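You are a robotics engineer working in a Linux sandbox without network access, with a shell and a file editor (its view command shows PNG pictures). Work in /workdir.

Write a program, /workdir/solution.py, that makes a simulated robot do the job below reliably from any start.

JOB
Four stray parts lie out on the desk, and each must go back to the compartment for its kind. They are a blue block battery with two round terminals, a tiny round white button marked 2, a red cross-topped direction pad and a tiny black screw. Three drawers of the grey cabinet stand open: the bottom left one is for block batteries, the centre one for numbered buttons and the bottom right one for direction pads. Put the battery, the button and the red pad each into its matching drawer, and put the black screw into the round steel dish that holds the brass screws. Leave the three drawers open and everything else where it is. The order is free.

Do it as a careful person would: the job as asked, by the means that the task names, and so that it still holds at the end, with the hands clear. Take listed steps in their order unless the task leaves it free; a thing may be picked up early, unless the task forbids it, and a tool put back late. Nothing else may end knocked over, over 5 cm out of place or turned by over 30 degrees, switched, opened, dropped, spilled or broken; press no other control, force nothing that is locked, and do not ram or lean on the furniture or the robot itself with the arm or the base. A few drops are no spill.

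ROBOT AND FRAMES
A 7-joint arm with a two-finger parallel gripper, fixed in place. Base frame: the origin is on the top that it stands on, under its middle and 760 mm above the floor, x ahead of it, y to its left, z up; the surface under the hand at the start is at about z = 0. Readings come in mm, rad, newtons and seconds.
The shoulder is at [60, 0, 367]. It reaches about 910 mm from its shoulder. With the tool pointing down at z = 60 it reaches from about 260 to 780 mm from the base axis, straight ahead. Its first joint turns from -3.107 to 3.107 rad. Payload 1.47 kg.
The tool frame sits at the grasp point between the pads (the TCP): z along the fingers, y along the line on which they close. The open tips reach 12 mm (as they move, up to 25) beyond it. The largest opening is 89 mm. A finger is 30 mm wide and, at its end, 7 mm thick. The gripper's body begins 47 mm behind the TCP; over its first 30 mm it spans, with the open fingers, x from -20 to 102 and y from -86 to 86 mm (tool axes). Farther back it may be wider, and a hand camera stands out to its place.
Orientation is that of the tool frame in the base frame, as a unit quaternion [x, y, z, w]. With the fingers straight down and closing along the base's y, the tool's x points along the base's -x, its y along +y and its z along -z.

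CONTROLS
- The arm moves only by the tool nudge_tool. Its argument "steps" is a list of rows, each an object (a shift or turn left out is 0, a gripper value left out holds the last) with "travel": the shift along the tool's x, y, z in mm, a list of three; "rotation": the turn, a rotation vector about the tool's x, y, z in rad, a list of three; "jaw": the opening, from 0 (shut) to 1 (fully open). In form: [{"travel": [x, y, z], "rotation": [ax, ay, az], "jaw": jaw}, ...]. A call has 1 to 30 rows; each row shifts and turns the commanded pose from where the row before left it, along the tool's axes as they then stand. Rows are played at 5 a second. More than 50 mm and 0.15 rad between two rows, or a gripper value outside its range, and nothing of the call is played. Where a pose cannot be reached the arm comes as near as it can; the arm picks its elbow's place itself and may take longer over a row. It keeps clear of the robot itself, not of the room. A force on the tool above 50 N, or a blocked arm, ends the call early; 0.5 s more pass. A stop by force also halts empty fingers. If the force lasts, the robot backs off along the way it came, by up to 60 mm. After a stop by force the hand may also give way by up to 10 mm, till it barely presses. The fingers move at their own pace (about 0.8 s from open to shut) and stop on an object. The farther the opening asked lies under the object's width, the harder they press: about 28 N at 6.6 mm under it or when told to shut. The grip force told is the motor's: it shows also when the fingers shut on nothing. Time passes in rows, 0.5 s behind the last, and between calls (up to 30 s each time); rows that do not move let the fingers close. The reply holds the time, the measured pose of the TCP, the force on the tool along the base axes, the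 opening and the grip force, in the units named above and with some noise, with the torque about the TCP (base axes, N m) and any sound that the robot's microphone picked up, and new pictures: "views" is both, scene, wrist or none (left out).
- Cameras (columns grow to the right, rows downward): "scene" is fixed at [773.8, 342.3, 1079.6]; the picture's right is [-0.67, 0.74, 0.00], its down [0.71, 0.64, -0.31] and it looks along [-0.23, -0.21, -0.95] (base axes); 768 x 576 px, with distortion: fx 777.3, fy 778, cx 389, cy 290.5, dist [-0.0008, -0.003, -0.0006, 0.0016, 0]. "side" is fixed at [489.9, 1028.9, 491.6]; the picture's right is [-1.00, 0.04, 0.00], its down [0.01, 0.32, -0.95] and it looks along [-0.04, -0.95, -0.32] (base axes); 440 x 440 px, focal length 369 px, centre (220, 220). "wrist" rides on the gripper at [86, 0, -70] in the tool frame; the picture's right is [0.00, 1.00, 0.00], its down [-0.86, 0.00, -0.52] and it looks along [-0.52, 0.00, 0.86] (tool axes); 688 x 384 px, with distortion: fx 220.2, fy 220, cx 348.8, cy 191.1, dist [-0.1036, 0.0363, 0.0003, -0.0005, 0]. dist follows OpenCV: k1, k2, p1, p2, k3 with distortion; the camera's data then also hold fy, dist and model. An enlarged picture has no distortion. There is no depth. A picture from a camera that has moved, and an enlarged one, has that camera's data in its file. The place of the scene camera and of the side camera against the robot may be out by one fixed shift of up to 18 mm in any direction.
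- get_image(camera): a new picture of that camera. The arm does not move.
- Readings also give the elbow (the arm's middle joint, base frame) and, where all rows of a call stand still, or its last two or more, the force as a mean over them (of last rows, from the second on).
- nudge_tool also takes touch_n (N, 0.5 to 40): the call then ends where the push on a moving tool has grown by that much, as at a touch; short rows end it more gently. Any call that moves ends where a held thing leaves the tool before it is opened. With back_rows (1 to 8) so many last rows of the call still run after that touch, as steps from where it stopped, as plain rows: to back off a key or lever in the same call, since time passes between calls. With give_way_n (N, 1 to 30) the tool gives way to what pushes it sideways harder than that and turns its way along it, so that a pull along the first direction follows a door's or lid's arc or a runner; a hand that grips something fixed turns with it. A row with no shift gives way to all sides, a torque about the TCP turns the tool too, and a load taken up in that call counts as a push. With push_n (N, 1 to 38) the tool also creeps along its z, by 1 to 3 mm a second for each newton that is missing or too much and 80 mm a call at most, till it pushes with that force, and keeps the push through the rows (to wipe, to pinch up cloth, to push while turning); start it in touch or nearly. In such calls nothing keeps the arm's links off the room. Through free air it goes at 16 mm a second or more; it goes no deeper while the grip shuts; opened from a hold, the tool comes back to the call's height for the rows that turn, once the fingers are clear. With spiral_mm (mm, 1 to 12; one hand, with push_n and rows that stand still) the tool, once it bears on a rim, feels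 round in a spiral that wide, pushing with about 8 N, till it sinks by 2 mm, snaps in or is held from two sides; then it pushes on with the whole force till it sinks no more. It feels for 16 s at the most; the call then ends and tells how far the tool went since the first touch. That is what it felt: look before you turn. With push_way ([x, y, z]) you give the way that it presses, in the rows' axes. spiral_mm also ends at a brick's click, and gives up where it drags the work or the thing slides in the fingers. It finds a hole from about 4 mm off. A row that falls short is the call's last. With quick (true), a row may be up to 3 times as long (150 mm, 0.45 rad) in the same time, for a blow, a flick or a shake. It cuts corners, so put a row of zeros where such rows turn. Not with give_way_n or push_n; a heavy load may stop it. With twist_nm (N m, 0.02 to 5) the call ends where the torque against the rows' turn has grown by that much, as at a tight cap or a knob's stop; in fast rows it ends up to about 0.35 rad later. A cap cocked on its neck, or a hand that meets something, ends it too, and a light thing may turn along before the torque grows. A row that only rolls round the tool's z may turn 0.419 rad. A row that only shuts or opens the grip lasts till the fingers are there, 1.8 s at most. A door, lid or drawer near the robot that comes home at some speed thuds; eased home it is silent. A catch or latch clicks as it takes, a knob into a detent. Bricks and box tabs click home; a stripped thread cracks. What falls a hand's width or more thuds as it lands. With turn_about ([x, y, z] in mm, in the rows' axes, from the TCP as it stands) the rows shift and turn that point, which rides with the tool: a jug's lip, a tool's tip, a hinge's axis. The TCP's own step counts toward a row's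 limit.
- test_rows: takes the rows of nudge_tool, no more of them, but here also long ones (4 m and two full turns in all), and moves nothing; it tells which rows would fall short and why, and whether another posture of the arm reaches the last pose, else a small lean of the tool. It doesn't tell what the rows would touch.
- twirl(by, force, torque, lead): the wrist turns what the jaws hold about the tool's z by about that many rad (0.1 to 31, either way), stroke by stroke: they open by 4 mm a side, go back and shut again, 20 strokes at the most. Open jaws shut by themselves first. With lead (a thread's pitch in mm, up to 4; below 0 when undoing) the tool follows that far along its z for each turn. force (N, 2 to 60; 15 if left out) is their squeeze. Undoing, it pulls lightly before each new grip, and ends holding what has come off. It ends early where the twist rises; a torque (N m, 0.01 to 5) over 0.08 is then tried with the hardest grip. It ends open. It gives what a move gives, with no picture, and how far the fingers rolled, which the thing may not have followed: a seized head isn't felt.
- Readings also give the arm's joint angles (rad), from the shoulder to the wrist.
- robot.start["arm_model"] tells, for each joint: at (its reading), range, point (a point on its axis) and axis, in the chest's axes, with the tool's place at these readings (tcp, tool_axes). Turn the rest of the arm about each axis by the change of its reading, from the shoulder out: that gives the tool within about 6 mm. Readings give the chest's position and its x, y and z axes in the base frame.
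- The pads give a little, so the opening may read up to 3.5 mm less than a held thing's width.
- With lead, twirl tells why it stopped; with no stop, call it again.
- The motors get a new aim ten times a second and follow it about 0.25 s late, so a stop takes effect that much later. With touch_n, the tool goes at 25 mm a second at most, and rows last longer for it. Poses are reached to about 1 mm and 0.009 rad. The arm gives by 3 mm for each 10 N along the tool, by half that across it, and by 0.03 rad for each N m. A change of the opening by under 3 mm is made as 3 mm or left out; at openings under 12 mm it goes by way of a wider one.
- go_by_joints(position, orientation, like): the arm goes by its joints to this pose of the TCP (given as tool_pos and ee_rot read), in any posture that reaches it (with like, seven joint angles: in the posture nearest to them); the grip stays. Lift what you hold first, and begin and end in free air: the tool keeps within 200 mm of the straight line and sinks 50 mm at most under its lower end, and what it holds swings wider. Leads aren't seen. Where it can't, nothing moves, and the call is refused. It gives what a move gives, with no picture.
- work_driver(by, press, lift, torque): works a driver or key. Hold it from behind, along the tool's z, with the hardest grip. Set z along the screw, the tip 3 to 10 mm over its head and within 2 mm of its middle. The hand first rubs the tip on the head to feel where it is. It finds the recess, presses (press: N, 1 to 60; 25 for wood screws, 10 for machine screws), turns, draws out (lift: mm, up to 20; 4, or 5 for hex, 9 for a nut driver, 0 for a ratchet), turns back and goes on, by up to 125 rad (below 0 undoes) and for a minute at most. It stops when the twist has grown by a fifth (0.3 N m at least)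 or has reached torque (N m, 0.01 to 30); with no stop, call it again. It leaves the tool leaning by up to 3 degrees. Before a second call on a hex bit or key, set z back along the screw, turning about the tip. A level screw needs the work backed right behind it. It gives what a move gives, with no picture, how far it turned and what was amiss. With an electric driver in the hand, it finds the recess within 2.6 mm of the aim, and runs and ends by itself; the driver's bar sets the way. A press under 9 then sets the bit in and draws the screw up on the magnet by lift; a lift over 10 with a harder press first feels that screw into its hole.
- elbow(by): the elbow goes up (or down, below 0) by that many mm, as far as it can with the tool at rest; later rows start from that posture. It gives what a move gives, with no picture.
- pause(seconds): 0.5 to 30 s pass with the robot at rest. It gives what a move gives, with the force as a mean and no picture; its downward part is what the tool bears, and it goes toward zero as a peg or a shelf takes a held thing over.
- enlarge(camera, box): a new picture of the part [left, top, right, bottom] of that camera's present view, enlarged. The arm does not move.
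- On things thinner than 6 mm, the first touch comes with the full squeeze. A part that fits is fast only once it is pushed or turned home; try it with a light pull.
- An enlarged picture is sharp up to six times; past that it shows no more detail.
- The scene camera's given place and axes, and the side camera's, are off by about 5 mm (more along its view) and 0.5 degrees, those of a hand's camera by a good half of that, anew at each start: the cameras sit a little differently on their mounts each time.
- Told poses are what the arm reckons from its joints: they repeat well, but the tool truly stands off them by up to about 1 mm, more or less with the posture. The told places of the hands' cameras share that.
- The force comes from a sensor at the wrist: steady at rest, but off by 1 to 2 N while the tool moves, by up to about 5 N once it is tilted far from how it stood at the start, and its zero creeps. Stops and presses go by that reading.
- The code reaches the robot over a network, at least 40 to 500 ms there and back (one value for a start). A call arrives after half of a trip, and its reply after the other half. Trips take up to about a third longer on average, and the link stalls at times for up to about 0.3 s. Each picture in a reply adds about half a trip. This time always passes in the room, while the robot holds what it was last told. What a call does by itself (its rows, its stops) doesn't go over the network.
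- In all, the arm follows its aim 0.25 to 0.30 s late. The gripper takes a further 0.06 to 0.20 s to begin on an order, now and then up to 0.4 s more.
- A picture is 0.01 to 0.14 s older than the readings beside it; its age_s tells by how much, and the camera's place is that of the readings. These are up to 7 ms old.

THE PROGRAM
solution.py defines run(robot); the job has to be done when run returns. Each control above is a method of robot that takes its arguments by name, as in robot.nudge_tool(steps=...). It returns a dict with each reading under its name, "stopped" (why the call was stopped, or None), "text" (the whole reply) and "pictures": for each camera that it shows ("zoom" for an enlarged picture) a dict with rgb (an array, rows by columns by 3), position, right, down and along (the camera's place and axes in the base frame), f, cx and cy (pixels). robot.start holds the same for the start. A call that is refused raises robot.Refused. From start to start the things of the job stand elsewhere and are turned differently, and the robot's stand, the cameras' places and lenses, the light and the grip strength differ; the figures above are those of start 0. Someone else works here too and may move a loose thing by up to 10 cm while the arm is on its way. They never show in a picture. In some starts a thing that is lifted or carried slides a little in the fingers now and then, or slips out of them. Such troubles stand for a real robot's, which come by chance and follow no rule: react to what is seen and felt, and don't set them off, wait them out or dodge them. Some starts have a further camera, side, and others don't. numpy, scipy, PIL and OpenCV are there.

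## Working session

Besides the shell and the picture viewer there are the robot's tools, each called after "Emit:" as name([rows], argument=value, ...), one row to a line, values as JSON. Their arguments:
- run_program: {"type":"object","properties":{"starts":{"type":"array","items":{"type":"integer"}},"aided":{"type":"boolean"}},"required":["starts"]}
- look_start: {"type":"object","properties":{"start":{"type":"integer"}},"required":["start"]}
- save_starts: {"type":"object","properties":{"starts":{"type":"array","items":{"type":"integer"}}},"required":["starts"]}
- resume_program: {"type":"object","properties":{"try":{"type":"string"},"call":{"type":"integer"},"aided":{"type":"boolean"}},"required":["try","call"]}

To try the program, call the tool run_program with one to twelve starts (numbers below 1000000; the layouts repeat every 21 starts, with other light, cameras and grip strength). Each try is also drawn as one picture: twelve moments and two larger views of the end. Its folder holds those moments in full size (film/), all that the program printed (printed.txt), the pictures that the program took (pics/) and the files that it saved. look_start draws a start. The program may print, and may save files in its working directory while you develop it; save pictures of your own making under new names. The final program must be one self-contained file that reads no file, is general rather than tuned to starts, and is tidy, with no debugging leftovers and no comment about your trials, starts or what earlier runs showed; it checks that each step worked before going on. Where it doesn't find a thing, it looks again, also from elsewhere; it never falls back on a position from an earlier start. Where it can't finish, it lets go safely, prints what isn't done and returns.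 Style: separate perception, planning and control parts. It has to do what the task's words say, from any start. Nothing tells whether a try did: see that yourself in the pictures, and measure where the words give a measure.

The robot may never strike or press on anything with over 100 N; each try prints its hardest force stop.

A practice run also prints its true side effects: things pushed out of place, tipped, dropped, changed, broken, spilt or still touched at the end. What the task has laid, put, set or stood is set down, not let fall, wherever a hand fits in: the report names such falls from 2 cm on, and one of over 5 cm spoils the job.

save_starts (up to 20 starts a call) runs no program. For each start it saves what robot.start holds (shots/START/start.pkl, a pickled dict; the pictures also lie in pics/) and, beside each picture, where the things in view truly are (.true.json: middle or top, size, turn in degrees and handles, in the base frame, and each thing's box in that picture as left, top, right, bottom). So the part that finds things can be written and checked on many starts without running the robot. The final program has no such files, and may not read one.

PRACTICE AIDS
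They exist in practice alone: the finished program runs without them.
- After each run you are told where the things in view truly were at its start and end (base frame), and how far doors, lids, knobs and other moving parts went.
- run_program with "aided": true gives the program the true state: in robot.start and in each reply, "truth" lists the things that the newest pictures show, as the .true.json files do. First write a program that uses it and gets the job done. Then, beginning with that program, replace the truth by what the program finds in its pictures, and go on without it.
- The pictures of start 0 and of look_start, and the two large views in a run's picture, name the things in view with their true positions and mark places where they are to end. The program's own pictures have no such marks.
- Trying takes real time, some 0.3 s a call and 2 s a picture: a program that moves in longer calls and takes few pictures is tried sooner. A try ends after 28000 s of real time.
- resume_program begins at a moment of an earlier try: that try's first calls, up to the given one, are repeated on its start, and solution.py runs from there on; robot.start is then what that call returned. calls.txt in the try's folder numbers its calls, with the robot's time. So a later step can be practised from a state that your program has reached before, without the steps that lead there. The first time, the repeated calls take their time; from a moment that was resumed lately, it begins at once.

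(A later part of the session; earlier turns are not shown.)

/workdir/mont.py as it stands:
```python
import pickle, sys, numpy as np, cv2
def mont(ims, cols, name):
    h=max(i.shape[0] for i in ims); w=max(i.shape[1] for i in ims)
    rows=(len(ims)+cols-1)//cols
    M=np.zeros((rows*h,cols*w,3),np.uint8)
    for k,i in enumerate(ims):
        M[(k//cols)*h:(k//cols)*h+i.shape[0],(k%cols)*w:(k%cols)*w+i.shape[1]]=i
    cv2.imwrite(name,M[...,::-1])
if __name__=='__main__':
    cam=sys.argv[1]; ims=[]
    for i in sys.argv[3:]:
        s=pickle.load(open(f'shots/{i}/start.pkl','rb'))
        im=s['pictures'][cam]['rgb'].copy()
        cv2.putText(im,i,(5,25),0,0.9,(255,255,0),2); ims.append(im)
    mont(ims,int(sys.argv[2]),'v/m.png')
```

Emit:
run_program(starts=[11,12,13,14])

```text
start 11: the program ran to its end; ended at 540 s after 272 calls; force stops 0; side effects: block battery was let fall 4 cm into its place; picture: runs/012_start11/film.png
truly, at the start (base frame, mm): block battery middle [203.0, -422.0, 24.0], turned -170.0 degrees; bottom left spares cabinet drawer inside top [233.0, -829.0, 12.0], turned 135.0 degrees; face button middle [217.0, -460.0, 5.0], turned 29.0 degrees; middle middle spares cabinet drawer inside top [151.0, -747.0, 89.0], turned 135.0 degrees; red direction pad middle [139.0, -419.0, 4.0], turned 76.0 degrees; bottom right spares cabinet drawer inside top [69.0, -665.0, 12.0], turned 135.0 degrees; screw dish middle [185.0, -104.0, 12.0], turned -46.0 degrees; repair card middle [495.0, -396.0, 0.0], turned 135.0 degrees; white cell pack middle [93.0, -476.0, 5.0], turned 138.0 degrees
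truly, at the end (base frame, mm): block battery middle [233.0, -792.0, 20.0], turned -29.0 degrees; bottom left spares cabinet drawer inside top [233.0, -829.0, 12.0], turned 135.0 degrees; face button middle [177.0, -730.0, 94.0], turned 175.0 degrees; middle middle spares cabinet drawer inside top [147.0, -751.0, 89.0], turned 135.0 degrees; red direction pad middle [87.0, -644.0, 16.0], turned -179.0 degrees; bottom right spares cabinet drawer inside top [69.0, -665.0, 12.0], turned 135.0 degrees; small screw middle [176.0, -113.0, 16.0], turned 106.0 degrees; screw dish middle [185.0, -104.0, 12.0], turned -46.0 degrees; brass screw middle [183.0, -86.0, 16.0], turned -62.0 degrees; brass screw middle [196.0, -96.0, 16.0], turned 8.0 degrees; brass screw middle [174.0, -109.0, 16.0], turned -114.0 degrees; brass screw middle [186.0, -123.0, 16.0], turned 138.0 degrees; pouch battery middle [-143.0, -207.0, 13.0], turned 163.0 degrees; grey-faced rumble motor middle [-156.0, -181.0, 12.0], turned 139.0 degrees; black precision screwdriver middle [-165.0, -113.0, 9.0], turned 26.0 degrees; silver-faced rumble motor middle [-136.0, -233.0, 12.0], turned 131.0 degrees
truly, parts that move: charge key slides from 0 (shut) to 2 (open) mm: -0 at the start, -0 to -0 on the way, -0 at the end; isopropyl alcohol spray trigger turns from 0 (shut) to 20 (open) degrees: -0 at the start, -0 to -0 on the way, -0 at the end; bottom right spares cabinet drawer slides from 0 (shut) to 125 (open) mm: 120 at the start, 120 to 120 on the way, 120 at the end; middle middle spares cabinet drawer slides from 0 (shut) to 125 (open) mm: 120 at the start, 114.2 to 120 on the way, 114.2 at the end; bottom left spares cabinet drawer slides from 0 (shut) to 125 (open) mm: 120 at the start, 120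 to 120.5 on the way, 120.5 at the end; top middle spares cabinet drawer slides from 0 (shut) to 125 (open) mm: 0 at the start, 0 to 0 on the way, 0 at the end; top left spares cabinet drawer slides from 0 (shut) to 125 (open) mm: 0 at the start, 0 to 0 on the way, 0 at the end; top right spares cabinet drawer slides from 0 (shut) to 125 (open) mm: 0 at the start, 0 to 0 on the way, 0 at the end
battery: put away
button: put away
pad: put away
screw: the dish has been moved
screw: the dish has been moved
screw: the fingers closed to 0.0 mm instead of 4 mm
screw: the part slipped out of the fingers
screw: put away
all four parts are put away
cpu 58

start 12: the program ran to its end; ended at 442 s after 184 calls; force stops 0; side effects: none; picture: runs/012_start12/film.png
truly, at the start (base frame, mm): block battery middle [141.0, 451.0, 24.0], turned -65.0 degrees; bottom left spares cabinet drawer inside top [471.0, 401.0, 12.0], turned -90.0 degrees; face button middle [239.0, 117.0, 5.0], turned 62.0 degrees; middle middle spares cabinet drawer inside top [471.0, 285.0, 89.0], turned -90.0 degrees; red direction pad middle [293.0, 167.0, 4.0], turned -141.0 degrees; bottom right spares cabinet drawer inside top [471.0, 169.0, 12.0], turned -90.0 degrees; screw dish middle [61.0, -249.0, 12.0], turned -89.0 degrees; black spare shell middle [577.0, 230.0, 620.0], turned -90.0 degrees; top middle spares cabinet drawer middle [590.0, 285.0, 184.0], slid to 0.0 (shut 0.0, open 125.0); middle middle spares cabinet drawer middle [470.0, 285.0, 107.0], slid to 120.0 (shut 0.0, open 125.0); face button middle [431.0, 307.0, 94.0], turned -90.0 degrees; top left spares cabinet drawer middle [590.0, 401.0, 184.0], slid to 0.0 (shut 0.0, open 125.0); top right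 spares cabinet drawer middle [590.0, 169.0, 184.0], slid to 0.0 (shut 0.0, open 125.0); face button middle [471.0, 307.0, 94.0], turned -90.0 degrees; blue spare shell middle [577.0, 40.0, 620.0], turned -90.0 degrees; middle left spares cabinet drawer middle [590.0, 401.0, 107.0], slid to 0.0 (shut 0.0, open 125.0)
truly, at the end (base frame, mm): block battery middle [475.0, 391.0, 36.0], turned 144.0 degrees; bottom left spares cabinet drawer inside top [471.0, 401.0, 12.0], turned -90.0 degrees; face button middle [449.0, 276.0, 94.0], turned -174.0 degrees; middle middle spares cabinet drawer inside top [471.0, 285.0, 89.0], turned -90.0 degrees; red direction pad middle [464.0, 184.0, 16.0], turned 135.0 degrees; bottom right spares cabinet drawer inside top [472.0, 169.0, 12.0], turned -90.0 degrees; small screw middle [57.0, -255.0, 18.0], turned 18.0 degrees; screw dish middle [61.0, -249.0, 12.0], turned -89.0 degrees; brass screw middle [50.0, -246.0, 16.0], turned -155.0 degrees; brass screw middle [49.0, -264.0, 16.0], turned 95.0 degrees; brass screw middle [72.0, -235.0, 16.0], turned -105.0 degrees; brass screw middle [74.0, -251.0, 16.0], turned -35.0 degrees; black precision screwdriver middle [247.0, -387.0, 9.0], turned 161.0 degrees; grey-faced rumble motor middle [289.0, -332.0, 12.0], turned -86.0 degrees; pouch battery middle [297.0, -305.0, 13.0], turned -62.0 degrees; silver-faced rumble motor middle [311.0, -281.0, 12.0], turned -94.0 degrees
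truly, parts that move: top middle spares cabinet drawer slides from 0 (shut) to 125 (open) mm: 0 at the start, 0 to 0 on the way, 0 at the end; middle middle spares cabinet drawer slides from 0 (shut) to 125 (open) mm: 120 at the start, 120 to 120 on the way, 120 at the end; top left spares cabinet drawer slides from 0 (shut) to 125 (open) mm: 0 at the start, 0 to 0 on the way, 0 at the end; top right spares cabinet drawer slides from 0 (shut) to 125 (open) mm: 0 at the start, 0 to 0 on the way, 0 at the end; middle left spares cabinet drawer slides from 0 (shut) to 125 (open) mm: 0 at the start, 0 to 0 on the way, 0 at the end; middle right spares cabinet drawer slides from 0 (shut) to 125 (open) mm: 0 at the start, 0 to 0 on the way, 0 at the end; bottom right spares cabinet drawer slides from 0 (shut) to 125 (open) mm: 120 at the start, 120 to 120 on the way, 120 at the end; bottom left spares cabinet drawer slides from 0 (shut) to 125 (open) mm: 120 at the start, 120 to 120 on the way, 120 at the end
battery: put away
button: put away
pad: put away
screw: put away
all four parts are put away
cpu 76

start 13: the program ran to its end; ended at 869 s after 463 calls; force stops 0; side effects: none; picture: runs/012_start13/film.png
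truly, at the start (base frame, mm): block battery middle [665.0, 72.0, 24.0], turned 1.0 degrees; bottom left spares cabinet drawer inside top [794.0, 127.0, 12.0], turned -135.0 degrees; face button middle [501.0, 163.0, 5.0], turned 170.0 degrees; red direction pad middle [430.0, 44.0, 4.0], turned -172.0 degrees; bottom right spares cabinet drawer inside top [630.0, -37.0, 12.0], turned -135.0 degrees; screw dish middle [301.0, 62.0, 12.0], turned -3.0 degrees; repair card middle [361.0, 389.0, 0.0], turned -135.0 degrees; rubber stamp middle [474.0, 502.0, 39.0], turned -135.0 degrees
truly, at the end (base frame, mm): block battery middle [665.0, 72.0, 24.0], turned 1.0 degrees; face button middle [723.0, 22.0, 94.0], turned -126.0 degrees; red direction pad middle [653.0, -18.0, 16.0], turned -116.0 degrees; small screw middle [385.0, -79.0, 2.0], turned -99.0 degrees; screw dish middle [301.0, 62.0, 12.0], turned -3.0 degrees; white cell pack middle [441.0, -13.0, 5.0], turned -132.0 degrees; blue cell pack middle [473.0, -40.0, 5.0], turned -140.0 degrees; black cell pack middle [506.0, -67.0, 5.0], turned -129.0 degrees; blue pry tool middle [291.0, -191.0, 4.0], turned -128.0 degrees; charger minus contact pin middle [507.0, -196.0, 25.0], slid to -0.0 (shut 0.0, open 2.0); charge key middle [481.0, -221.0, 27.0], slid to -0.0 (shut 0.0, open 2.0); charger plus contact pin middle [516.0, -204.0, 25.0], slid to -0.0 (shut 0.0, open 2.0); store key middle [500.0, -240.0, 27.0], slid to -0.0 (shut 0.0, open 2.0); cell charger middle [527.0, -216.0, 29.0], turned -135.0 degrees; controller rear shell middle [334.0, -279.0, 12.0], turned -93.0 degrees; red side lead middle [251.0, -279.0, 36.0]
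truly, parts that move: top right spares cabinet drawer slides from 0 (shut) to 125 (open) mm: 0 at the start, 0 to 0 on the way, 0 at the end; middle middle spares cabinet drawer slides from 0 (shut) to 125 (open) mm: 120 at the start, 120 to 120 on the way, 120 at the end; bottom right spares cabinet drawer slides from 0 (shut) to 125 (open) mm: 120 at the start, 120 to 120 on the way, 120 at the end; middle right spares cabinet drawer slides from 0 (shut) to 125 (open) mm: 0 at the start, 0 to 0 on the way, 0 at the end; isopropyl alcohol spray trigger turns from 0 (shut) to 20 (open) degrees: -0 at the start, -0 to -0 on the way, -0 at the end; charge key slides from 0 (shut) to 2 (open) mm: -0 at the start, -0 to -0 on the way, -0 at the end; top middle spares cabinet drawer slides from 0 (shut) to 125 (open) mm: 0 at the start, 0 to 0 on the way, 0 at the end; bottom left spares cabinet drawer slides from 0 (shut) to 125 (open) mm: 120 at the start, 120 to 120 on the way, 120 at the end
battery: the fingers closed to 31.6 mm instead of 18 mm
battery: the fingers closed to 31.6 mm instead of 18 mm
battery: the fingers closed to 31.6 mm instead of 18 mm
battery: the arm did not get where it was sent (None)
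battery: the arm did not get where it was sent (None)
battery: the arm did not get where it was sent (None)
button: put away
pad: the part slipped out of the fingers
pad: put away
screw: the fingers closed to 0.0 mm instead of 4 mm
screw: the fingers closed to 0.0 mm instead of 4 mm
screw: the fingers closed to 0.0 mm instead of 4 mm
screw: the fingers closed to 0.0 mm instead of 4 mm
screw: the fingers closed to 0.0 mm instead of 4 mm
screw: the fingers closed to 0.0 mm instead of 4 mm
not done: battery, screw
cpu 136

start 14: the program ran to its end; ended at 1468 s after 563 calls; force stops 0; side effects: none; picture: runs/012_start14/film.png
truly, at the start (base frame, mm): block battery middle [667.0, 112.0, 24.0], turned 13.0 degrees; bottom left spares cabinet drawer inside top [829.0, 162.0, 12.0], turned -135.0 degrees; face button middle [381.0, 165.0, 5.0], turned 26.0 degrees; middle middle spares cabinet drawer inside top [747.0, 80.0, 89.0], turned -135.0 degrees; red direction pad middle [494.0, 127.0, 4.0], turned -18.0 degrees; bottom right spares cabinet drawer inside top [665.0, -2.0, 12.0], turned -135.0 degrees; screw dish middle [177.0, 139.0, 12.0], turned -108.0 degrees; isopropyl alcohol spray trigger middle [517.0, -295.0, 180.0], turned to -0.0 degrees (shut 0.0, open 20.0); white cell pack middle [476.0, 22.0, 5.0], turned -132.0 degrees; blue cell pack middle [508.0, -5.0, 5.0], turned -140.0 degrees; soda crystals tub middle [501.0, -317.0, 664.0], turned -135.0 degrees; black cell pack middle [541.0, -32.0, 5.0], turned -129.0 degrees; top right spares cabinet drawer middle [749.0, -85.0, 184.0], slid to 0.0 (shut 0.0, open 125.0); blue pry tool middle [326.0, -156.0, 4.0], turned -128.0 degrees
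truly, at the end (base frame, mm): block battery middle [852.0, 170.0, 36.0], turned -37.0 degrees; bottom left spares cabinet drawer inside top [829.0, 162.0, 12.0], turned -135.0 degrees; middle middle spares cabinet drawer inside top [789.0, 38.0, 89.0], turned -135.0 degrees; red direction pad middle [645.0, 10.0, 16.0], turned 106.0 degrees; bottom right spares cabinet drawer inside top [667.0, -4.0, 12.0], turned -135.0 degrees; small screw middle [175.0, 145.0, 16.0], turned 165.0 degrees; screw dish middle [177.0, 139.0, 12.0], turned -108.0 degrees; brass screw middle [189.0, 133.0, 16.0], turned -55.0 degrees; brass screw middle [192.0, 149.0, 16.0], turned -125.0 degrees; brass screw middle [161.0, 129.0, 16.0], turned 75.0 degrees; brass screw middle [168.0, 145.0, 16.0], turned -175.0 degrees; blue pry tool middle [326.0, -156.0, 4.0], turned -128.0 degrees; white cell pack middle [476.0, 22.0, 5.0], turned -132.0 degrees; silver-faced rumble motor middle [233.0, -207.0, 12.0], turned -139.0 degrees; pouch battery middle [207.0, -214.0, 13.0], turned -107.0 degrees; work mat middle [212.0, -216.0, 2.0], turned -135.0 degrees
truly, parts that move: isopropyl alcohol spray trigger turns from 0 (shut) to 20 (open) degrees: -0 at the start, -0 to -0 on the way, -0 at the end; top right spares cabinet drawer slides from 0 (shut) to 125 (open) mm: 0 at the start, 0 to 0 on the way, 0 at the end; bottom right spares cabinet drawer slides from 0 (shut) to 125 (open) mm: 120 at the start, 117.1 to 120 on the way, 117.1 at the end; middle middle spares cabinet drawer slides from 0 (shut) to 125 (open) mm: 120 at the start, 60.1 to 120.1 on the way, 60.1 at the end; bottom left spares cabinet drawer slides from 0 (shut) to 125 (open) mm: 120 at the start, 120 to 120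 on the way, 120 at the end; top left spares cabinet drawer slides from 0 (shut) to 125 (open) mm: 0 at the start, 0 to 0 on the way, 0 at the end; left trigger turns from 0 (shut) to 18 (open) degrees: -0 at the start, -0 to -0 on the way, -0 at the end; top middle spares cabinet drawer slides from 0 (shut) to 125 (open) mm: 0 at the start, 0 to 0 on the way, 0 at the end
battery: it cannot be carried straight from where it lies
battery: the arm did not get where it was sent (None)
battery: it cannot be carried straight from where it lies
centre drawer: the fingers closed to 0.0 mm instead of 65 mm
centre drawer: the fingers closed to 0.0 mm instead of 65 mm
centre drawer: the fingers closed to 0.0 mm instead of 65 mm
centre drawer: the fingers closed to 0.0 mm instead of 65 mm
centre drawer: the fingers closed to 0.0 mm instead of 65 mm
battery: the arm did not get where it was sent (None)
battery: it cannot be carried straight from where it lies
centre drawer: the fingers closed to 0.0 mm instead of 65 mm
centre drawer: the fingers closed to 0.0 mm instead of 65 mm
battery: put away
button: the hand met something on the way in
button: the fingers closed to 0.0 mm instead of 10 mm
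button: the hand met something on the way in
button: the hand met something on the way in
button: the hand met something on the way in
button: the hand met something on the way in
pad: put away
screw: put away
not done: button
cpu 135
```

```bash
cd /workdir && cat lg.sh && ./lg.sh 12.11 'find_parts\|find_dishes\|LOOK\|fit_cab' 200 | sed -n '18,75p'
```

```text
#!/bin/bash
# lg.sh RUN [grep -v pattern]
d=$(python3 -c "
import glob,sys
a,_,b='$1'.partition('.');print(glob.glob('/workdir/runs/%03d_start%s'%(int(a),b or '*'))[0])")
grep -v "${2:-^$}" $d/log.txt | sed -e 's/  */ /g; s/\[ /[/g' | cut -c1-${3:-220}
 #31 nudge 18 [113.6 -49.1 203.7] w 88.7 F [0.3 -0.1 0.1] q [-1.1 0.9 -0.3 1.2 0.2 0.8 -0.1] 
 #32 nudge 5 [58.6 -49. 191.2] w 88.7 F [0.6 0. 0.1] q [-1.2 1. -0.3 1. 0.2 0.9 -0.2] 
 #35 nudge 5 [94. 6.7 191.6] w 88.7 F [0.4 0.1 0.1] q [-1.1 0.7 -0.3 1.5 0.2 0.6 -0.2] 
 #36 nudge 15 [302.3 267.8 141.3] w 88.7 F [0.4 0. 0.1] q [-0.8 0. -0.4 2.7 0. 0.4 -0. ] 
 plan_transfer [Rel(w 18 gtilt 60 gcost 7 at [55. -96. 62.] [-177. 3. 60.] fall 28 sink 0 cost 44), Route([[302, 268, 141], [320, 157, 129], [320, 157, 84]]), Route([[274, 189, 52], [299, 172, 69], [2
 #39 nudge 1 [302.1 267.7 141.2] w 33.1 F [0.4 0.1 0.1] q [-0.8 0. -0.4 2.7 0. 0.4 -0. ] 
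 #40 nudge 18 [310.7 212.9 135.7] w 33.1 F [0.5 -0.3 -0.2] q [-0.5 0.2 -0.6 2.6 -1.2 0.4 2.2] 
 #41 nudge 18 [319.7 156.6 129.5] w 33.1 F [0.5 -0.1 -0.7] q [-0.4 0.8 -0.4 1.8 -0.5 1.3 2.5] 
 #42 nudge 4 [319.9 157.2 84.1] w 33.1 F [0.5 0.1 -0.6] q [-0.4 0.9 -0.4 1.7 -0.5 1.3 2.5] 
 still_there [3.4 0.1 0. ] 0.3s
 #44 nudge 10 4.0 [280. 183.1 56. ] w 33.1 F [0.9 -0.1 -0.4] q [-0.5 0.9 -0.4 1.8 -0.5 1.2 2.6] 
 #45 nudge 7 2.5 [276.5 186.8 52.3] w 33.1 F [0.8 -0.5 -0.3] q [-0.5 1. -0.4 1.8 -0.6 1.1 2.6] 
 #46 nudge 1 [276.5 186.9 52.4] w 17.6 F [0.7 -0.3 -0.2] q [-0.5 1. -0.4 1.8 -0.6 1.1 2.6] 
 #47 nudge 5 [301.7 169.3 69.1] w 17.6 F [0.7 -0.1 -0.8] q [-0.4 0.9 -0.4 1.8 -0.5 1.2 2.5] 
 #48 nudge 3 [301. 169.7 82.6] w 17.6 F [0.8 0.2 -1.2] q [-0.4 0.9 -0.4 1.8 -0.5 1.2 2.5] 
 #49 nudge 7 [270.9 105.7 81.2] w 17.6 F [0.3 0.1 -0.7] q [-0.5 1.1 -0.4 1.5 -0.5 1.3 2.4] 
 #50 nudge 12 [205.7 -22.2 109.6] w 17.6 F [0.1 -0.3 -0.9] q [-0.6 1.2 -0.5 1.1 -0.6 1.2 2.1] 
 #51 nudge 10 [162.1 -94.3 137. ] w 17.6 F [0.1 -0.5 -0.5] q [-0.7 1.2 -0.5 1.1 -0.8 0.9 2. ] 
 #52 nudge 17 5.0 [62.8 -94.3 136.9] w 17.6 F [0.5 -0.3 -1. ] q [-0.9 1.4 -0.5 0.8 -0.7 0.8 1.8] 
 #53 nudge 8 5.0 [63.6 -94.9 92.2] w 17.6 F [0.4 -0.4 -0.4] q [-1. 1.5 -0.5 0.7 -0.7 0.8 1.9] 
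 #54 nudge 3 2.5 [62.8 -94.1 91.8] w 17.6 F [0.2 -0.3 -0.5] q [-1. 1.5 -0.5 0.6 -0.7 0.9 1.8] 
 #55 nudge 1 [62.9 -94.2 91.8] w 24.5 F [0.2 -0.2 -0.1] q [-1. 1.5 -0.5 0.6 -0.7 0.9 1.8] 
 #56 nudge 3 [62.5 -94.7 91.7] w 24.5 F [0.4 -0.1 -0.2] q [-1. 1.5 -0.5 0.7 -0.7 0.8 1.9] 
 #57 nudge 5 [62.7 -93.9 136.5] w 24.5 F [0.4 -0.5 -0.5] q [-0.9 1.4 -0.5 0.8 -0.7 0.8 1.8] 
 #58 nudge 9 [163.2 -95.4 137.4] w 24.5 F [0.3 -0.4 -0.3] q [-0.7 1.2 -0.5 1. -0.8 0.9 2. ] 
 #59 nudge 1 [162.9 -95.2 137.1] w 88.4 F [0.3 -0.4 -0.3] q [-0.7 1.2 -0.5 1. -0.8 0.9 2. ] 
 #61 nudge 25 [111. -51.7 203.4] w 88.4 F [0.6 -0.1 0.1] q [-1.5 0.9 0.3 1.2 -0.5 0.8 0.2] 
 #62 nudge 5 [55.9 -51.4 191.3] w 88.4 F [0.4 -0.3 0.1] q [-1.5 1. 0.3 1. -0.4 0.9 0.1] 
 newcomer_area 6297.19 0.0s
PRINT battery: put away
 #65 nudge 7 [71.3 59.9 252. ] w 88.4 F [0.4 -0.2 0. ] q [-1.8 0.6 0.4 1.5 -0.3 0.9 0.1] 
 #68 nudge 14 [293.9 230.4 123.5] w 88.4 F [0.7 0. 0. ] q [-1.7 0.2 0.5 2.5 -0.2 0.4 0.3] 
 plan_transfer [Rel(w 10 gtilt 0 gcost 0 at [43. 1. 105.] [-4. -4. -5.] fall 10 sink 3 cost 9), Route([[294, 230, 123], [251, 158, 104], [251, 158, 92]]), Route([[251, 158, 27], [251, 158, 59], [220, 
 #71 nudge 1 [293.8 230.3 123.5] w 25.9 F [0.7 0. 0. ] q [-1.7 0.2 0.5 2.5 -0.2 0.4 0.3] 
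 #72 nudge 6 [250.4 156.9 103.8] w 25.9 F [0.7 0.3 0.1] q [-1.7 0.5 0.4 2.2 -0.4 0.6 0.3] 
 #73 nudge 3 [251.5 158. 92.3] w 25.9 F [0.7 0.2 0.1] q [-1.7 0.5 0.4 2.2 -0.4 0.5 0.3] 
 still_there [-0.5 1.5 0. ] 0.1s
 #75 nudge 10 4.0 [251.6 159.1 34.3] w 25.9 F [0.3 -0.2 0.1] q [-1.6 0.7 0.3 2.1 -0.5 0.4 0.4] 
 #76 nudge 7 2.5 [251.8 159. 27.2] w 25.9 F [0.5 -0.4 0.2] q [-1.6 0.7 0.3 2.1 -0.5 0.4 0.4] 
 #77 nudge 1 [251.8 159. 27.4] w 9.5 F [0.5 -0.5 0.4] q [-1.6 0.7 0.3 2.1 -0.5 0.4 0.4] 
 #78 nudge 5 [252.4 158.9 59.5] w 9.5 F [0.7 -0.1 0. ] q [-1.6 0.6 0.4 2.2 -0.5 0.5 0.4] 
 #79 nudge 7 [220.3 96.1 59.2] w 9.5 F [0.7 0.1 0. ] q [-1.6 0.8 0.4 1.9 -0.4 0.6 0.3] 
 #80 nudge 24 [161.2 51.3 132.9] w 9.5 F [0.4 -0.1 0.3] q [-1.7 0.8 0.6 1.5 -0.6 0.9 -0.7] 
 #81 nudge 24 [101.9 6.3 207.4] w 9.5 F [0.8 -0.1 0. ] q [-1.8 0.9 0.7 1.2 -0.7 1.1 -1.7] 
 #82 nudge 9 5.0 [51.7 6.9 207.2] w 9.5 F [0.3 -0.2 0.2] q [-1.7 1.1 0.7 1. -0.7 1.2 -1.8] 
 #83 nudge 14 5.0 [45.6 1.7 128.4] w 9.5 F [0.6 -0.1 0. ] q [-1.7 1.2 0.6 0.9 -0.7 1.1 -1.8] 
 #84 nudge 5 2.5 [44. 2.3 124.9] w 9.5 F [0.5 -0.1 0.2] q [-1.7 1.2 0.6 0.9 -0.7 1.1 -1.8] 
 #85 nudge 1 [44.9 2.3 124.3] w 16.4 F [0.4 -0.2 0.1] q [-1.7 1.2 0.6 0.9 -0.7 1.1 -1.8] 
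 #86 nudge 3 [44.7 2. 127.5] w 16.4 F [0.6 -0.2 0. ] q [-1.7 1.2 0.6 0.9 -0.7 1.1 -1.8] 
 #87 nudge 8 [52. 6.7 206.4] w 16.4 F [0.3 0. -0.2] q [-1.7 1.1 0.7 1. -0.7 1.2 -1.8] 
 #88 nudge 6 [101.7 6.5 207.3] w 16.4 F [0.6 -0.2 0. ] q [-1.7 0.9 0.7 1.2 -0.7 1.1 -1.7] 
 #89 nudge 8 [109.5 11.1 287.1] w 16.4 F [0.7 -0.1 0.5] q [-1.8 0.9 0.8 1.1 -0.6 1.3 -1.7] 
 #90 nudge 1 [109.3 11.1 287.2] w 88.4 F [0.8 -0.1 0.2] q [-1.8 0.9 0.8 1.1 -0.6 1.3 -1.7] 
 #92 nudge 30 [76.8 49.6 307. ] w 88.4 F [0.5 0. 0.2] q [-1.8 0.6 0.5 1.4 -0.3 1. 0.1] 
 #93 nudge 5 [70.5 59.9 251.2] w 88.4 F [0.7 -0.1 0.3] q [-1.8 0.6 0.5 1.5 -0.3 0.9 0.1] 
 newcomer_area 512.44 0.0s
PRINT button: put away
 #96 nudge 8 [65.8 181.2 176.8] w 88.4 F [0.6 -0.1 -0.1] q [-2. 0.5 0.5 2. -0.3 0.6 -0.1] 
```

View /workdir/runs/012_start11/film.png

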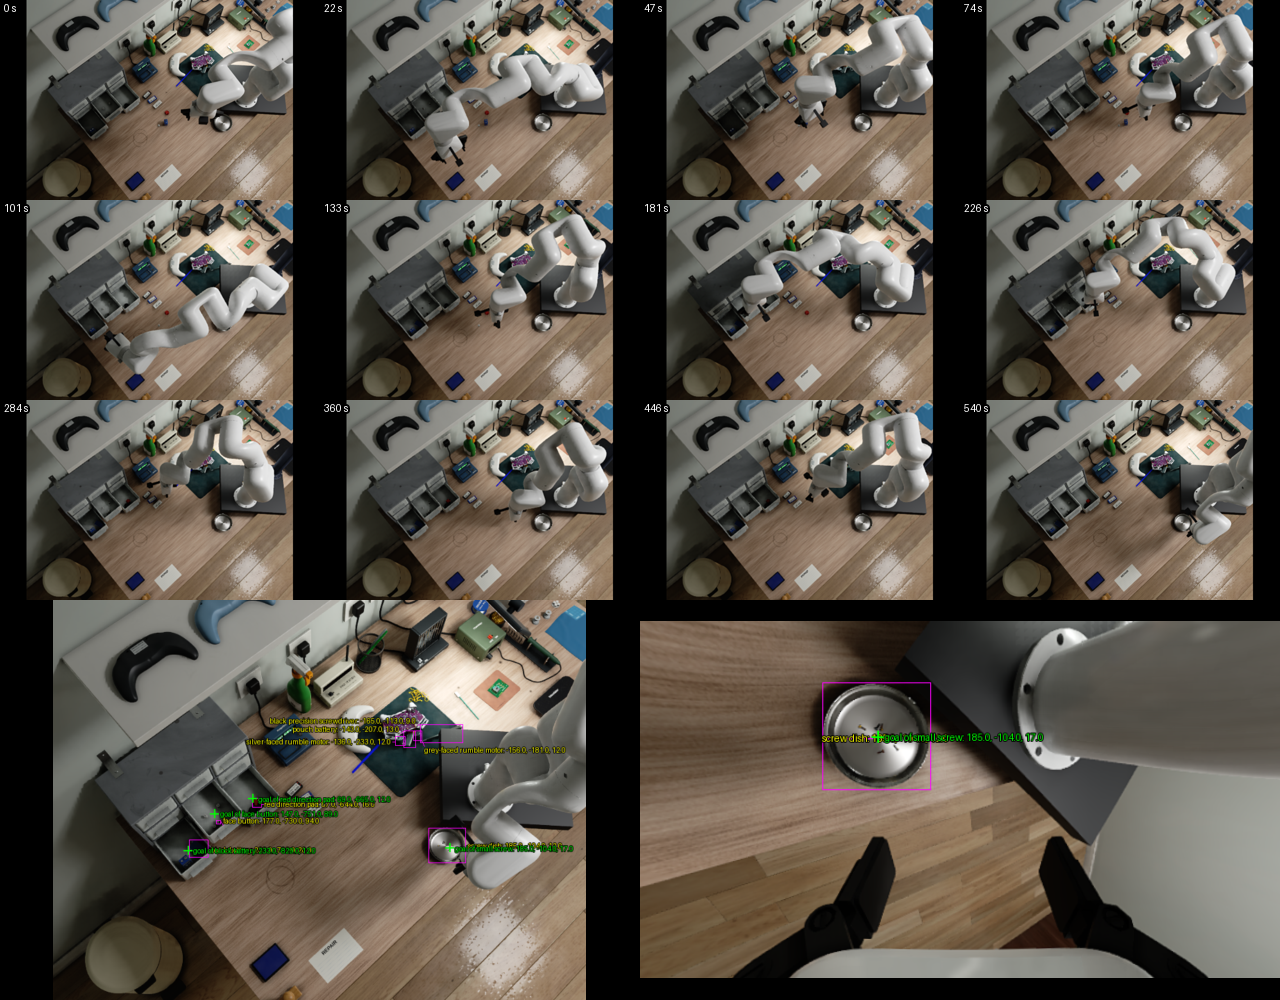

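```bash
cd /workdir && ./lg.sh 12.11 'find_parts\|fit_cab' 130 | awk '/button: put away/{f=1} f' | head -75
```

```text
PRINT button: put away
 #96 nudge 8 [65.8 181.2 176.8] w 88.4 F [0.6 -0.1 -0.1] q [-2. 0.5 0.5 2. -0.3 0.6 -0.1] 
LOOK 18 examine_drawer f 374 eye [30. 117. 264.] [286. -0. 10.]
 #99 nudge 12 [267.2 314.9 123.2] w 88.4 F [0.5 -0.1 0.3] q [-2. 0. 0.6 2.7 -0.1 0.4 -0.1] 
LOOK 19 inspect f 560 eye [224. 240. 197.] [285. -0. 1.]
 plan_transfer [Rel(w 25 gtilt 0 gcost 0 at [29. 117. 35.] [-33. -5. -1.] fall 18 sink 4 cost 13), Route([[267, 315, 123], [224, 2
 #102 nudge 1 [266.9 314.5 123.1] w 40.9 F [0.6 -0.1 0.3] q [-2. 0. 0.6 2.7 -0.1 0.4 -0.1] 
 #103 nudge 6 [224.1 240. 102.5] w 40.9 F [0.6 -0.2 0.3] q [-1.9 0.4 0.5 2.4 -0.4 0.4 0.4] 
 #104 nudge 3 [223.8 240.6 91.4] w 40.9 F [0.8 -0.1 0.1] q [-1.9 0.4 0.4 2.4 -0.4 0.4 0.4] 
LOOK 20 still_there f 968 eye [163. 177. 164.] [272. 0. -0.]
 still_there [0. -0.1 0. ] 0.1s
 #106 nudge 10 4.0 [223.9 240.4 33.2] w 40.9 F [0.7 -0.1 0.5] q [-1.8 0.6 0.3 2.3 -0.6 0.3 0.6] 
 #107 nudge 8 2.5 [223.9 240.8 26.6] w 40.9 F [0.7 -0.3 0.3] q [-1.8 0.6 0.3 2.3 -0.6 0.3 0.6] 
 #108 nudge 1 [223.9 240.8 26.5] w 24.5 F [0.7 -0.4 0.3] q [-1.8 0.6 0.3 2.3 -0.6 0.3 0.6] 
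 #109 nudge 6 [278.9 240.6 38. ] w 24.5 F [0.6 -0.2 0.4] q [-1.7 0.5 0.3 2.5 -0.6 0.2 0.7] 
 #110 nudge 4 [278.9 240.6 59.9] w 24.5 F [0.9 0. 0.1] q [-1.7 0.4 0.3 2.5 -0.5 0.3 0.6] 
 #111 nudge 7 [238.6 183.2 60.4] w 24.5 F [0.4 -0.2 0.1] q [-1.7 0.6 0.4 2.2 -0.5 0.4 0.6] 
 #112 nudge 21 [165.4 151.5 92. ] w 24.5 F [0.5 -0.3 0.1] q [-1.9 0.7 0.5 2. -0.6 0.6 -0.3] 
 #113 nudge 21 [92.5 118.3 125. ] w 24.5 F [0.8 -0.1 0. ] q [-2.1 0.8 0.7 1.7 -0.7 0.8 -1.2] 
 #114 nudge 9 5.0 [42.1 118.6 124.3] w 24.5 F [0.7 -0.2 0.3] q [-2.1 0.9 0.7 1.6 -0.7 0.9 -1.3] 
 #115 nudge 3 5.0 [42.2 118.8 111.9] w 24.5 F [0.8 -0.2 0.3] q [-2. 0.9 0.7 1.6 -0.7 0.8 -1.3] 
 #116 nudge 10 5.0 [30.2 118.2 57. ] w 23.9 F [0.2 0. 0. ] q [-2. 1.1 0.6 1.5 -0.8 0.8 -1.3] 
 #117 nudge 4 2.5 [30. 119.2 53.8] w 23.9 F [0.7 -0.3 0.3] q [-2. 1.1 0.6 1.5 -0.8 0.8 -1.3] 
 #118 nudge 1 [30.1 119.1 53.8] w 32.0 F [0.6 -0.3 0.2] q [-2. 1.1 0.6 1.5 -0.8 0.8 -1.3] 
 #119 nudge 3 [30.3 117.6 57. ] w 32.0 F [0.7 -0.1 0.3] q [-2. 1. 0.6 1.5 -0.8 0.8 -1.3] 
 #120 nudge 6 [41.6 119.1 111.9] w 32.0 F [0.6 0. 0.5] q [-2. 0.9 0.7 1.6 -0.7 0.8 -1.3] 
 #121 nudge 3 [41.8 118.1 124.6] w 32.0 F [0.6 -0.3 0.3] q [-2. 0.9 0.7 1.5 -0.7 0.9 -1.3] 
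 #122 nudge 6 [93. 119.1 124.4] w 32.0 F [0.5 -0.3 0.3] q [-2.1 0.8 0.7 1.7 -0.7 0.8 -1.2] 
 #123 nudge 6 [99. 129.5 179.1] w 32.0 F [0.5 -0.3 0. ] q [-2.1 0.7 0.8 1.8 -0.6 0.8 -1.3] 
 #124 nudge 1 [99. 129.5 178.8] w 88.7 F [0.5 -0.3 0. ] q [-2.1 0.7 0.8 1.8 -0.6 0.8 -1.3] 
 #126 nudge 23 [65.6 180.7 176.9] w 88.7 F [0.6 -0.4 0.5] q [-2.1 0.5 0.5 2. -0.4 0.6 -0. ] 
LOOK 21 has_arrived f 374 eye [30. 117. 264.] [286. -0. 10.]
 newcomer_area 1233.00 0.0s
PRINT pad: put away
 #129 nudge 23 [551.5 440.3 164.9] w 88.7 F [0.7 -0.5 -0.1] q [-1.2 -0.4 1. 2.8 0.3 1.1 1.8] 
LOOK 22 inspect_dish f 359 eye [483. 407. 251.] [220. -24. 17.]
 find_dishes [[0.78, [181.4 -107.4 24. ]]] 0.1s
 brass_area 37.00 0.0s
 #132 nudge 16 [357.5 225.7 389. ] w 88.7 F [0.7 0.1 0.6] q [-1.5 -0.4 0.4 2.2 0.1 1.3 1.3] 
 #133 go_by 0 [357.7 226.2 390. ] w 88.7 F [0.6 -0.3 0.1] q [-1.2 -0.3 0.1 2.2 0. 1.3 -0. ] 
 straighten None 0.6s
 #135 nudge 18 [215.4 315.1 122.8] w 88.7 F [0.5 -0.1 0.2] q [-1.5 0.1 -0.1 2.6 0. 0.4 0.9] 
LOOK 23 inspect f 630 eye [126. 324. 194.] [-141. 0. -1.]
 plan_transfer [Rel(w 4 gtilt 0 gcost 0 at [477. 418. 25.] [-67. 0. -12.] fall 8 sink 3 cost 10), Route([[215, 315, 123], [185, 32
 #138 nudge 1 [215.5 314.8 122.8] w 20.3 F [0.4 -0.3 0.1] q [-1.5 0.1 -0.1 2.6 0. 0.4 0.9] 
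 #139 nudge 14 [185.6 319.6 101.5] w 20.3 F [0.7 -0.1 0.5] q [-1.7 0.2 0.1 2.5 -0. 0.4 -0.1] 
 #140 nudge 5 [129.3 321. 89.6] w 20.3 F [0.3 -0.3 -0.1] q [-1.7 0.4 0. 2.4 -0. 0.4 -0.2] 
LOOK 24 still_there f 1301 eye [73. 254. 163.] [-85. -0. 0.]
 still_there [-1.1 -0.1 0. ] 0.1s
 #142 nudge 10 4.0 [129.8 321.2 31.7] w 20.3 F [0.9 -0.1 0.4] q [-1.7 0.5 0. 2.4 -0. 0.2 -0.2] 
 #143 nudge 11 2.5 [129.4 321. 25.5] w 20.3 F [0.5 0. 0.7] q [-1.7 0.6 0. 2.3 -0. 0.2 -0.2] stopped in row 9: the force on the too
 #144 nudge 1 [129.4 321. 25.4] w 3.6 F [0.4 -0.1 0.3] q [-1.7 0.6 0. 2.3 -0. 0.2 -0.2] 
 #145 nudge 5 [129.7 321.3 57.4] w 3.6 F [0.5 0. 0.1] q [-1.7 0.5 0. 2.4 -0. 0.3 -0.2] 
 #146 nudge 13 [290. 321.5 56.7] w 3.6 F [0.4 -0.4 0.2] q [-1.4 0.3 0. 2.8 -0. 0.1 0.1] 
 #147 nudge 28 [486.2 337.4 81.1] w 3.6 F [0.9 -0.1 0.1] q [-1. 0.1 0.3 2.8 -0.2 0.4 -0.1] 
LOOK 25 dish_in_place f 717 eye [525. 246. 134.] [-22. 0. -12.]
 find_dishes [[0.55, [203.4 -130.4 24. ]], [0.48, [184.4 -105.4 24. ]]] 0.1s
 #149 nudge 3 [486.6 336.9 81.3] w 3.6 F [0.8 0. 0.2] q [-1. 0.1 0.3 2.8 -0.2 0.4 -0.1] 
 #150 nudge 28 [290.3 320.7 57.8] w 3.6 F [0.8 -0.3 0.4] q [-1.4 0.3 0. 2.8 -0. 0.1 0.1] 
 #151 nudge 13 [129.1 321.1 57. ] w 3.6 F [0.5 -0.2 0.4] q [-1.7 0.5 -0. 2.4 -0. 0.3 -0.2] 
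 #152 nudge 4 [129.5 320.9 33.6] w 3.6 F [0.7 -0.4 0.3] q [-1.7 0.5 0. 2.3 0. 0.3 -0.2] 
 #153 nudge 11 2.5 [129.1 320.4 25. ] w 3.6 F [0.4 0. 0.7] q [-1.7 0.6 -0. 2.3 -0. 0.3 -0.2] stopped in row 11: the force on the t
 #154 nudge 1 [128.8 320.4 25.5] w 19.6 F [-0.4 -0.1 1.7] q [-1.7 0.6 -0. 2.3 -0. 0.3 -0.2] 
 #155 nudge 7 [130. 321. 89.5] w 20.0 F [0.8 -0.1 0.3] q [-1.7 0.4 -0. 2.4 0. 0.4 -0.2] 
PRINT screw: the dish has been moved
 #156 nudge 3 [130.2 320.9 102. ] w 20.0 F [0.6 -0.4 0.4] q [-1.7 0.3 -0. 2.4 0. 0.4 -0.2] 
 #157 nudge 1 [130.2 320.9 101.9] w 88.4 F [0.8 -0.4 0.5] q [-1.7 0.3 -0. 2.4 0. 0.4 -0.2] 
 #159 nudge 21 [268.9 372.3 141.9] w 88.4 F [0.5 -0.1 0.4] q [-1.8 -0.1 0.2 2.7 0.3 0.7 -1.6] 
 #160 nudge 21 [407.2 423.8 182.9] w 88.4 F [0.5 -0.4 0.2] q [-1.6 -0.3 0.5 2.8 0.1 1.2 -2.2] 
 #161 nudge 3 [408.2 424.8 161. ] w 88.4 F [0.5 0.1 0. ] q [-1.6 -0.3 0.5 2.8 0.1 1.1 -2.2] 
LOOK 26 inspect_dish f 363 eye [480. 407. 246.] [60. 24. 15.]
 find_dishes [[0.81, [183.4 -116.4 24. ]]] 0.1s
 brass_area 38.75 0.0s
 #164 nudge 23 [66.7 387.4 141.1] w 88.4 F [0.8 -0.2 0.2] q [-1.9 0.3 0.1 2.3 -0.1 0.6 -1.7] 
LOOK 27 inspect f 795 eye [125. 319. 209.] [-4. 1. -3.]
```

```bash
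cd /workdir && cat src/z_debug.py lib.py
```

```text
# ---------------- debug harness
import pickle, time, sys, traceback
np.set_printoptions(suppress=True, precision=1, linewidth=220)
LOG = []; TRUE = []
def D(*a):
    with open('log.txt', 'a') as f: print(*a, file=f)
_look = Hand.look
def look(self, points=None):
    v = _look(self, points)
    names = [f.name for f in traceback.extract_stack()[-6:-1] if f.name not in ('look', 'look_at', 'w', 'run', '_run', 'front_view')]
    LOG.append(dict(tag=names[-1], view=dict(v.__dict__), stance=self.stance.copy(), cab=JOB.cabinet and (JOB.cabinet.origin, JOB.cabinet.yaw, JOB.cabinet.pushed_in)))
    D('LOOK', len(LOG) - 1, names[-1], 'f %.0f' % v.focal[0], 'eye', (JOB.cabinet.to_local(v.position) if JOB.cabinet else v.position).round(), np.degrees(self.stance[3:]).round())
    return v
Hand.look = look
def short(r):
    if isinstance(r, Part): return 'Part(%s %s yaw %.0f h %.0f q %.2f)' % (r.kind, r.centre[:2], np.degrees(r.yaw) % 180, r.size[2], r.quality)
    if isinstance(r, Cabinet): return 'Cab(%s %.2f)' % (r.origin[:2], np.degrees(r.yaw))
    if isinstance(r, Release): return 'Rel(w %.0f gtilt %.0f gcost %.0f at %s %s fall %.0f sink %.0f cost %.0f)' % (r.grasp.width, np.degrees(r.grasp.stance[5]), r.grasp.cost, JOB.cabinet.to_local(r.grasp.load.posed(r.stance)[0]).round(), np.degrees(r.stance[3:] - [JOB.cabinet.yaw, 0, 0]).round(), r.fall, r.sink, r.cost)
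    if isinstance(r, Route): return 'Route(%s)' % [JOB.cabinet.to_local(s[:3]).round().astype(int).tolist() for s in r.stances]
    if isinstance(r, Place): return 'Place(%s)' % r.centre
    if isinstance(r, (list, tuple)): return '[' + ', '.join(short(x) for x in r[:4]) + ']'
    if isinstance(r, float): return '%.2f' % r
    return str(r)[:80]
def wrapit(owner, name, skip_empty=False):
    f = owner[name] if isinstance(owner, dict) else getattr(owner, name)
    def w(*a, **k):
        t = time.process_time(); r = f(*a, **k)
        if not (skip_empty and not r): D('  ', name, short(r), '%.1fs' % (time.process_time() - t))
        return r
    if isinstance(owner, dict): owner[name] = w
    else: setattr(owner, name, w)
for n in ('guess_cabinet', 'fit_cabinet', 'measure_mount_error', 'measure_push', 'brass_area', 'newcomer_area', 'measure_white'): wrapit(globals(), n)
for n in ('find_parts', 'find_dishes'): wrapit(globals(), n, True)
for n in ('plan_transfer', 'still_there', 'straighten'): wrapit(Job, n)
class Spy:
    def __init__(s, r): s.r = r; s.start = r.start; s.Refused = r.Refused
    def __getattr__(s, n):
        def call(**k):
            try: r = getattr(s.r, n)(**k)
            except s.Refused as e: D('    REFUSED', n, e); raise
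            for t in r.get('truth') or []: TRUE.append((len(LOG), t))
            s.n = s.__dict__.get('n', 0) + 1
            if n == 'test_rows':
                if r.get('would fall short'): D('    test_rows', len(k['steps']), str(r['would fall short'])[:300])
            elif n != 'enlarge':
                D('    #%d' % s.n, n[:5], len(k.get('steps', [])), k.get('touch_n', ''), (JOB.cabinet.to_local(r['tool_pos']) if JOB.cabinet else np.array(r['tool_pos'])), 'w', r['width'], 'F', np.array(r['force']), 'q', np.array(r['joint angles']), (r['stopped'] or '')[:90], r.get('sound') or '')
            return r
        return call
_run = run
_init = Job.__init__
def init(self, robot):
    global JOB
    JOB = self; _init(self, robot)
Job.__init__ = init
_print = print
def print(*a, **k):
    _print(*a, **k)
    if 'file' not in k: D('PRINT', *a)
def run(robot):
    try: _run(Spy(robot))
    except Exception: _print(traceback.format_exc()[-1500:])
    finally:
        pickle.dump(dict(log=LOG, true=TRUE, white=JOB.white, mount=JOB.hand.mount_error, cab=JOB.cabinet and (JOB.cabinet.origin, JOB.cabinet.yaw), desk=JOB.desk and JOB.desk.filled), open('L.pkl', 'wb'))
        _print('cpu %.0f' % time.process_time())
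import pickle,glob,sys,time,numpy as np,cv2
for f in('a_models','b_perception','c_planning','d_control','e_job'): exec(open(f'/workdir/src/{f}.py').read())
from mont import mont
import truth
np.set_printoptions(suppress=True,precision=2,linewidth=220)
def rundir(n):
    a,_,b=str(n).partition('.');return glob.glob('/workdir/runs/%03d_start%s'%(int(a),b or '*'))[0]
def start_of(n): return int(rundir(n).split('start')[1].split('_')[0])
def load(n):
    L=pickle.load(open(rundir(n)+'/L.pkl','rb'))
    for e in L['log']:
        v=View.__new__(View);v.__dict__.update(e['view']);e['v']=v
    L['start']=start_of(n)
    d,o,u,_=truth.layout(L['start']%21);L['truth']=d;L['tcab']=Cabinet(np.r_[o,0],np.arctan2(u[1],u[0]))
    return L
def label(im,t):
    im=np.ascontiguousarray(im).copy();cv2.putText(im,str(t),(5,22),0,0.7,(255,255,0),2);return im
if __name__=='__main__':
    L=load(sys.argv[1]);ids=[int(a) for a in sys.argv[2:]]
    mont([label(L['log'][i]['v'].rgb,f"{i} {L['log'][i]['tag']}") for i in ids],2 if len(ids)<9 else 3,'v/m.png')
```

```bash
cd /workdir && ./lg.sh 12.11 'find_parts\|fit_cab\|nudge' 130 | awk '/pad: put away/{f=1} f' | head -60; python3 lib.py 12.11 22 25 26 29; sed -n '/^def find_dishes/,/^def brass_area/p' src/b_perception.py
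```

```text
PRINT pad: put away
LOOK 22 inspect_dish f 359 eye [483. 407. 251.] [220. -24. 17.]
 find_dishes [[0.78, [181.4 -107.4 24. ]]] 0.1s
 brass_area 37.00 0.0s
 #133 go_by 0 [357.7 226.2 390. ] w 88.7 F [0.6 -0.3 0.1] q [-1.2 -0.3 0.1 2.2 0. 1.3 -0. ] 
 straighten None 0.6s
LOOK 23 inspect f 630 eye [126. 324. 194.] [-141. 0. -1.]
 plan_transfer [Rel(w 4 gtilt 0 gcost 0 at [477. 418. 25.] [-67. 0. -12.] fall 8 sink 3 cost 10), Route([[215, 315, 123], [185, 32
LOOK 24 still_there f 1301 eye [73. 254. 163.] [-85. -0. 0.]
 still_there [-1.1 -0.1 0. ] 0.1s
LOOK 25 dish_in_place f 717 eye [525. 246. 134.] [-22. 0. -12.]
 find_dishes [[0.55, [203.4 -130.4 24. ]], [0.48, [184.4 -105.4 24. ]]] 0.1s
PRINT screw: the dish has been moved
LOOK 26 inspect_dish f 363 eye [480. 407. 246.] [60. 24. 15.]
 find_dishes [[0.81, [183.4 -116.4 24. ]]] 0.1s
 brass_area 38.75 0.0s
LOOK 27 inspect f 795 eye [125. 319. 209.] [-4. 1. -3.]
 plan_transfer [Rel(w 4 gtilt 0 gcost 1 at [481. 418. 25.] [-45. 3. -12.] fall 7 sink 2 cost 10), Route([[67, 387, 141], [67, 386,
LOOK 28 still_there f 1301 eye [76. 250. 161.] [-80. 0. -0.]
 still_there [0.8 1.7 0. ] 0.1s
LOOK 29 dish_in_place f 565 eye [556. 333. 133.] [-0. 4. -13.]
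 find_dishes [[0.70, [182.4 -105.4 24. ]]] 0.1s
PRINT screw: the dish has been moved
LOOK 30 inspect_dish f 358 eye [470. 402. 245.] [-142. -28. 13.]
 find_dishes [[0.79, [180.4 -106.4 24. ]]] 0.1s
 brass_area 33.75 0.0s
LOOK 31 inspect f 619 eye [130. 323. 193.] [-140. 0. 1.]
 plan_transfer [Rel(w 4 gtilt 0 gcost 1 at [482. 420. 25.] [-60. 0. -14.] fall 8 sink 3 cost 10), Route([[218, 315, 119], [183, 32
LOOK 32 still_there f 1270 eye [85. 248. 163.] [-75. -0. -0.]
 still_there [-1.3 -0.3 0. ] 0.1s
PRINT screw: the fingers closed to 0.0 mm instead of 4 mm
LOOK 33 inspect_dish f 366 eye [483. 401. 252.] [-136. -27. 14.]
 find_dishes [[0.77, [184.4 -114.4 24. ]]] 0.1s
 brass_area 33.25 0.0s
LOOK 34 inspect f 618 eye [125. 325. 195.] [-136. 1. -0.]
 test_rows 10 row 10 (row 10: the arm would meet the robot's body; short by 49.0 mm and 0.0 rad; another posture of the arm reache
 plan_transfer [Rel(w 4 gtilt 0 gcost 0 at [483. 416. 25.] [-142. -14. 0.] fall 8 sink 3 cost 10), Route([[215, 323, 122], [178, 3
LOOK 35 still_there f 1301 eye [71. 259. 162.] [-82. -0. 0.]
 still_there [-1.2 -0. 0. ] 0.1s
PRINT screw: the part slipped out of the fingers
LOOK 36 has_arrived f 365 eye [482. 400. 252.] [-136. -27. 14.]
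 newcomer_area 7.00 0.0s
LOOK 37 inspect_dish f 357 eye [472. 404. 245.] [-141. -29. 13.]
 find_dishes [[0.79, [180.4 -106.4 24. ]]] 0.1s
 brass_area 35.50 0.0s
LOOK 38 look_over f 376 eye [288. 321. 336.] [-150. 0. 21.]
LOOK 39 inspect f 626 eye [262. 316. 195.] [-155. 3. 1.]
 plan_transfer [Rel(w 4 gtilt 0 gcost 1 at [475. 421. 26.] [-57. 0. -15.] fall 9 sink 3 cost 11), Route([[344, 283, 121], [263, 31
LOOK 40 still_there f 1301 eye [203. 249. 162.] [-88. -0. -0.]
 still_there [-1. -0.2 0. ] 0.1s
LOOK 41 dish_in_place f 469 eye [538. 324. 130.] [-12. 0. -15.]
 find_dishes [[0.69, [182.4 -105.4 24. ]]] 0.1s
LOOK 42 has_arrived f 357 eye [472. 404. 245.] [-141. -28. 13.]
 newcomer_area 47.50 0.0s
PRINT screw: put away
PRINT all four parts are put away
def find_dishes(view, cabinet, near, half_width):
    """Places around `near` where edges run in a circle of the dish's size, as (quality, centre of the rim)."""
    raster = Raster(near, half_width, max(half_width / 250, 1.0))
    grid = raster.points(DISH_RIM)
    seen = view.sees(grid, cabinet) & ~sight_blocked(view.position, grid, STAND + np.array([[-2.0], [2.0]]))
    seen = morph(seen, cv2.MORPH_ERODE, 2).astype(np.float32)
    light = view.sample(view.logs(0.6 * raster.cell / max(view.mm_per_pixel(near), 0.2)).mean(-1), grid)
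    along_y, along_x = np.gradient(light, raster.cell)
    strength, direction = seen * np.tanh(np.hypot(along_x, along_y) / 0.04), np.arctan2(along_y, along_x)
    y, x = raster.cell * np.mgrid[-55:56, -55:56]
    ring = np.exp(-((np.hypot(x, y) - DISH_RADIUS + 1.5) / 3.0) ** 2)
    radial = sum(cv2.filter2D(strength * wave(2 * direction), -1, ring * wave(2 * np.arctan2(y, x)))
                 for wave in (np.cos, np.sin))
    score = radial / np.maximum(cv2.filter2D(seen, -1, ring), 0.65 * ring.sum())
    peaks = (score > 0.42) & (score == cv2.dilate(score, disc(25 / raster.cell)))
    return sorted(zip(score[peaks], grid[peaks]), key=lambda sighting: -sighting[0])


def brass_area(view, white, rim_centre):
```

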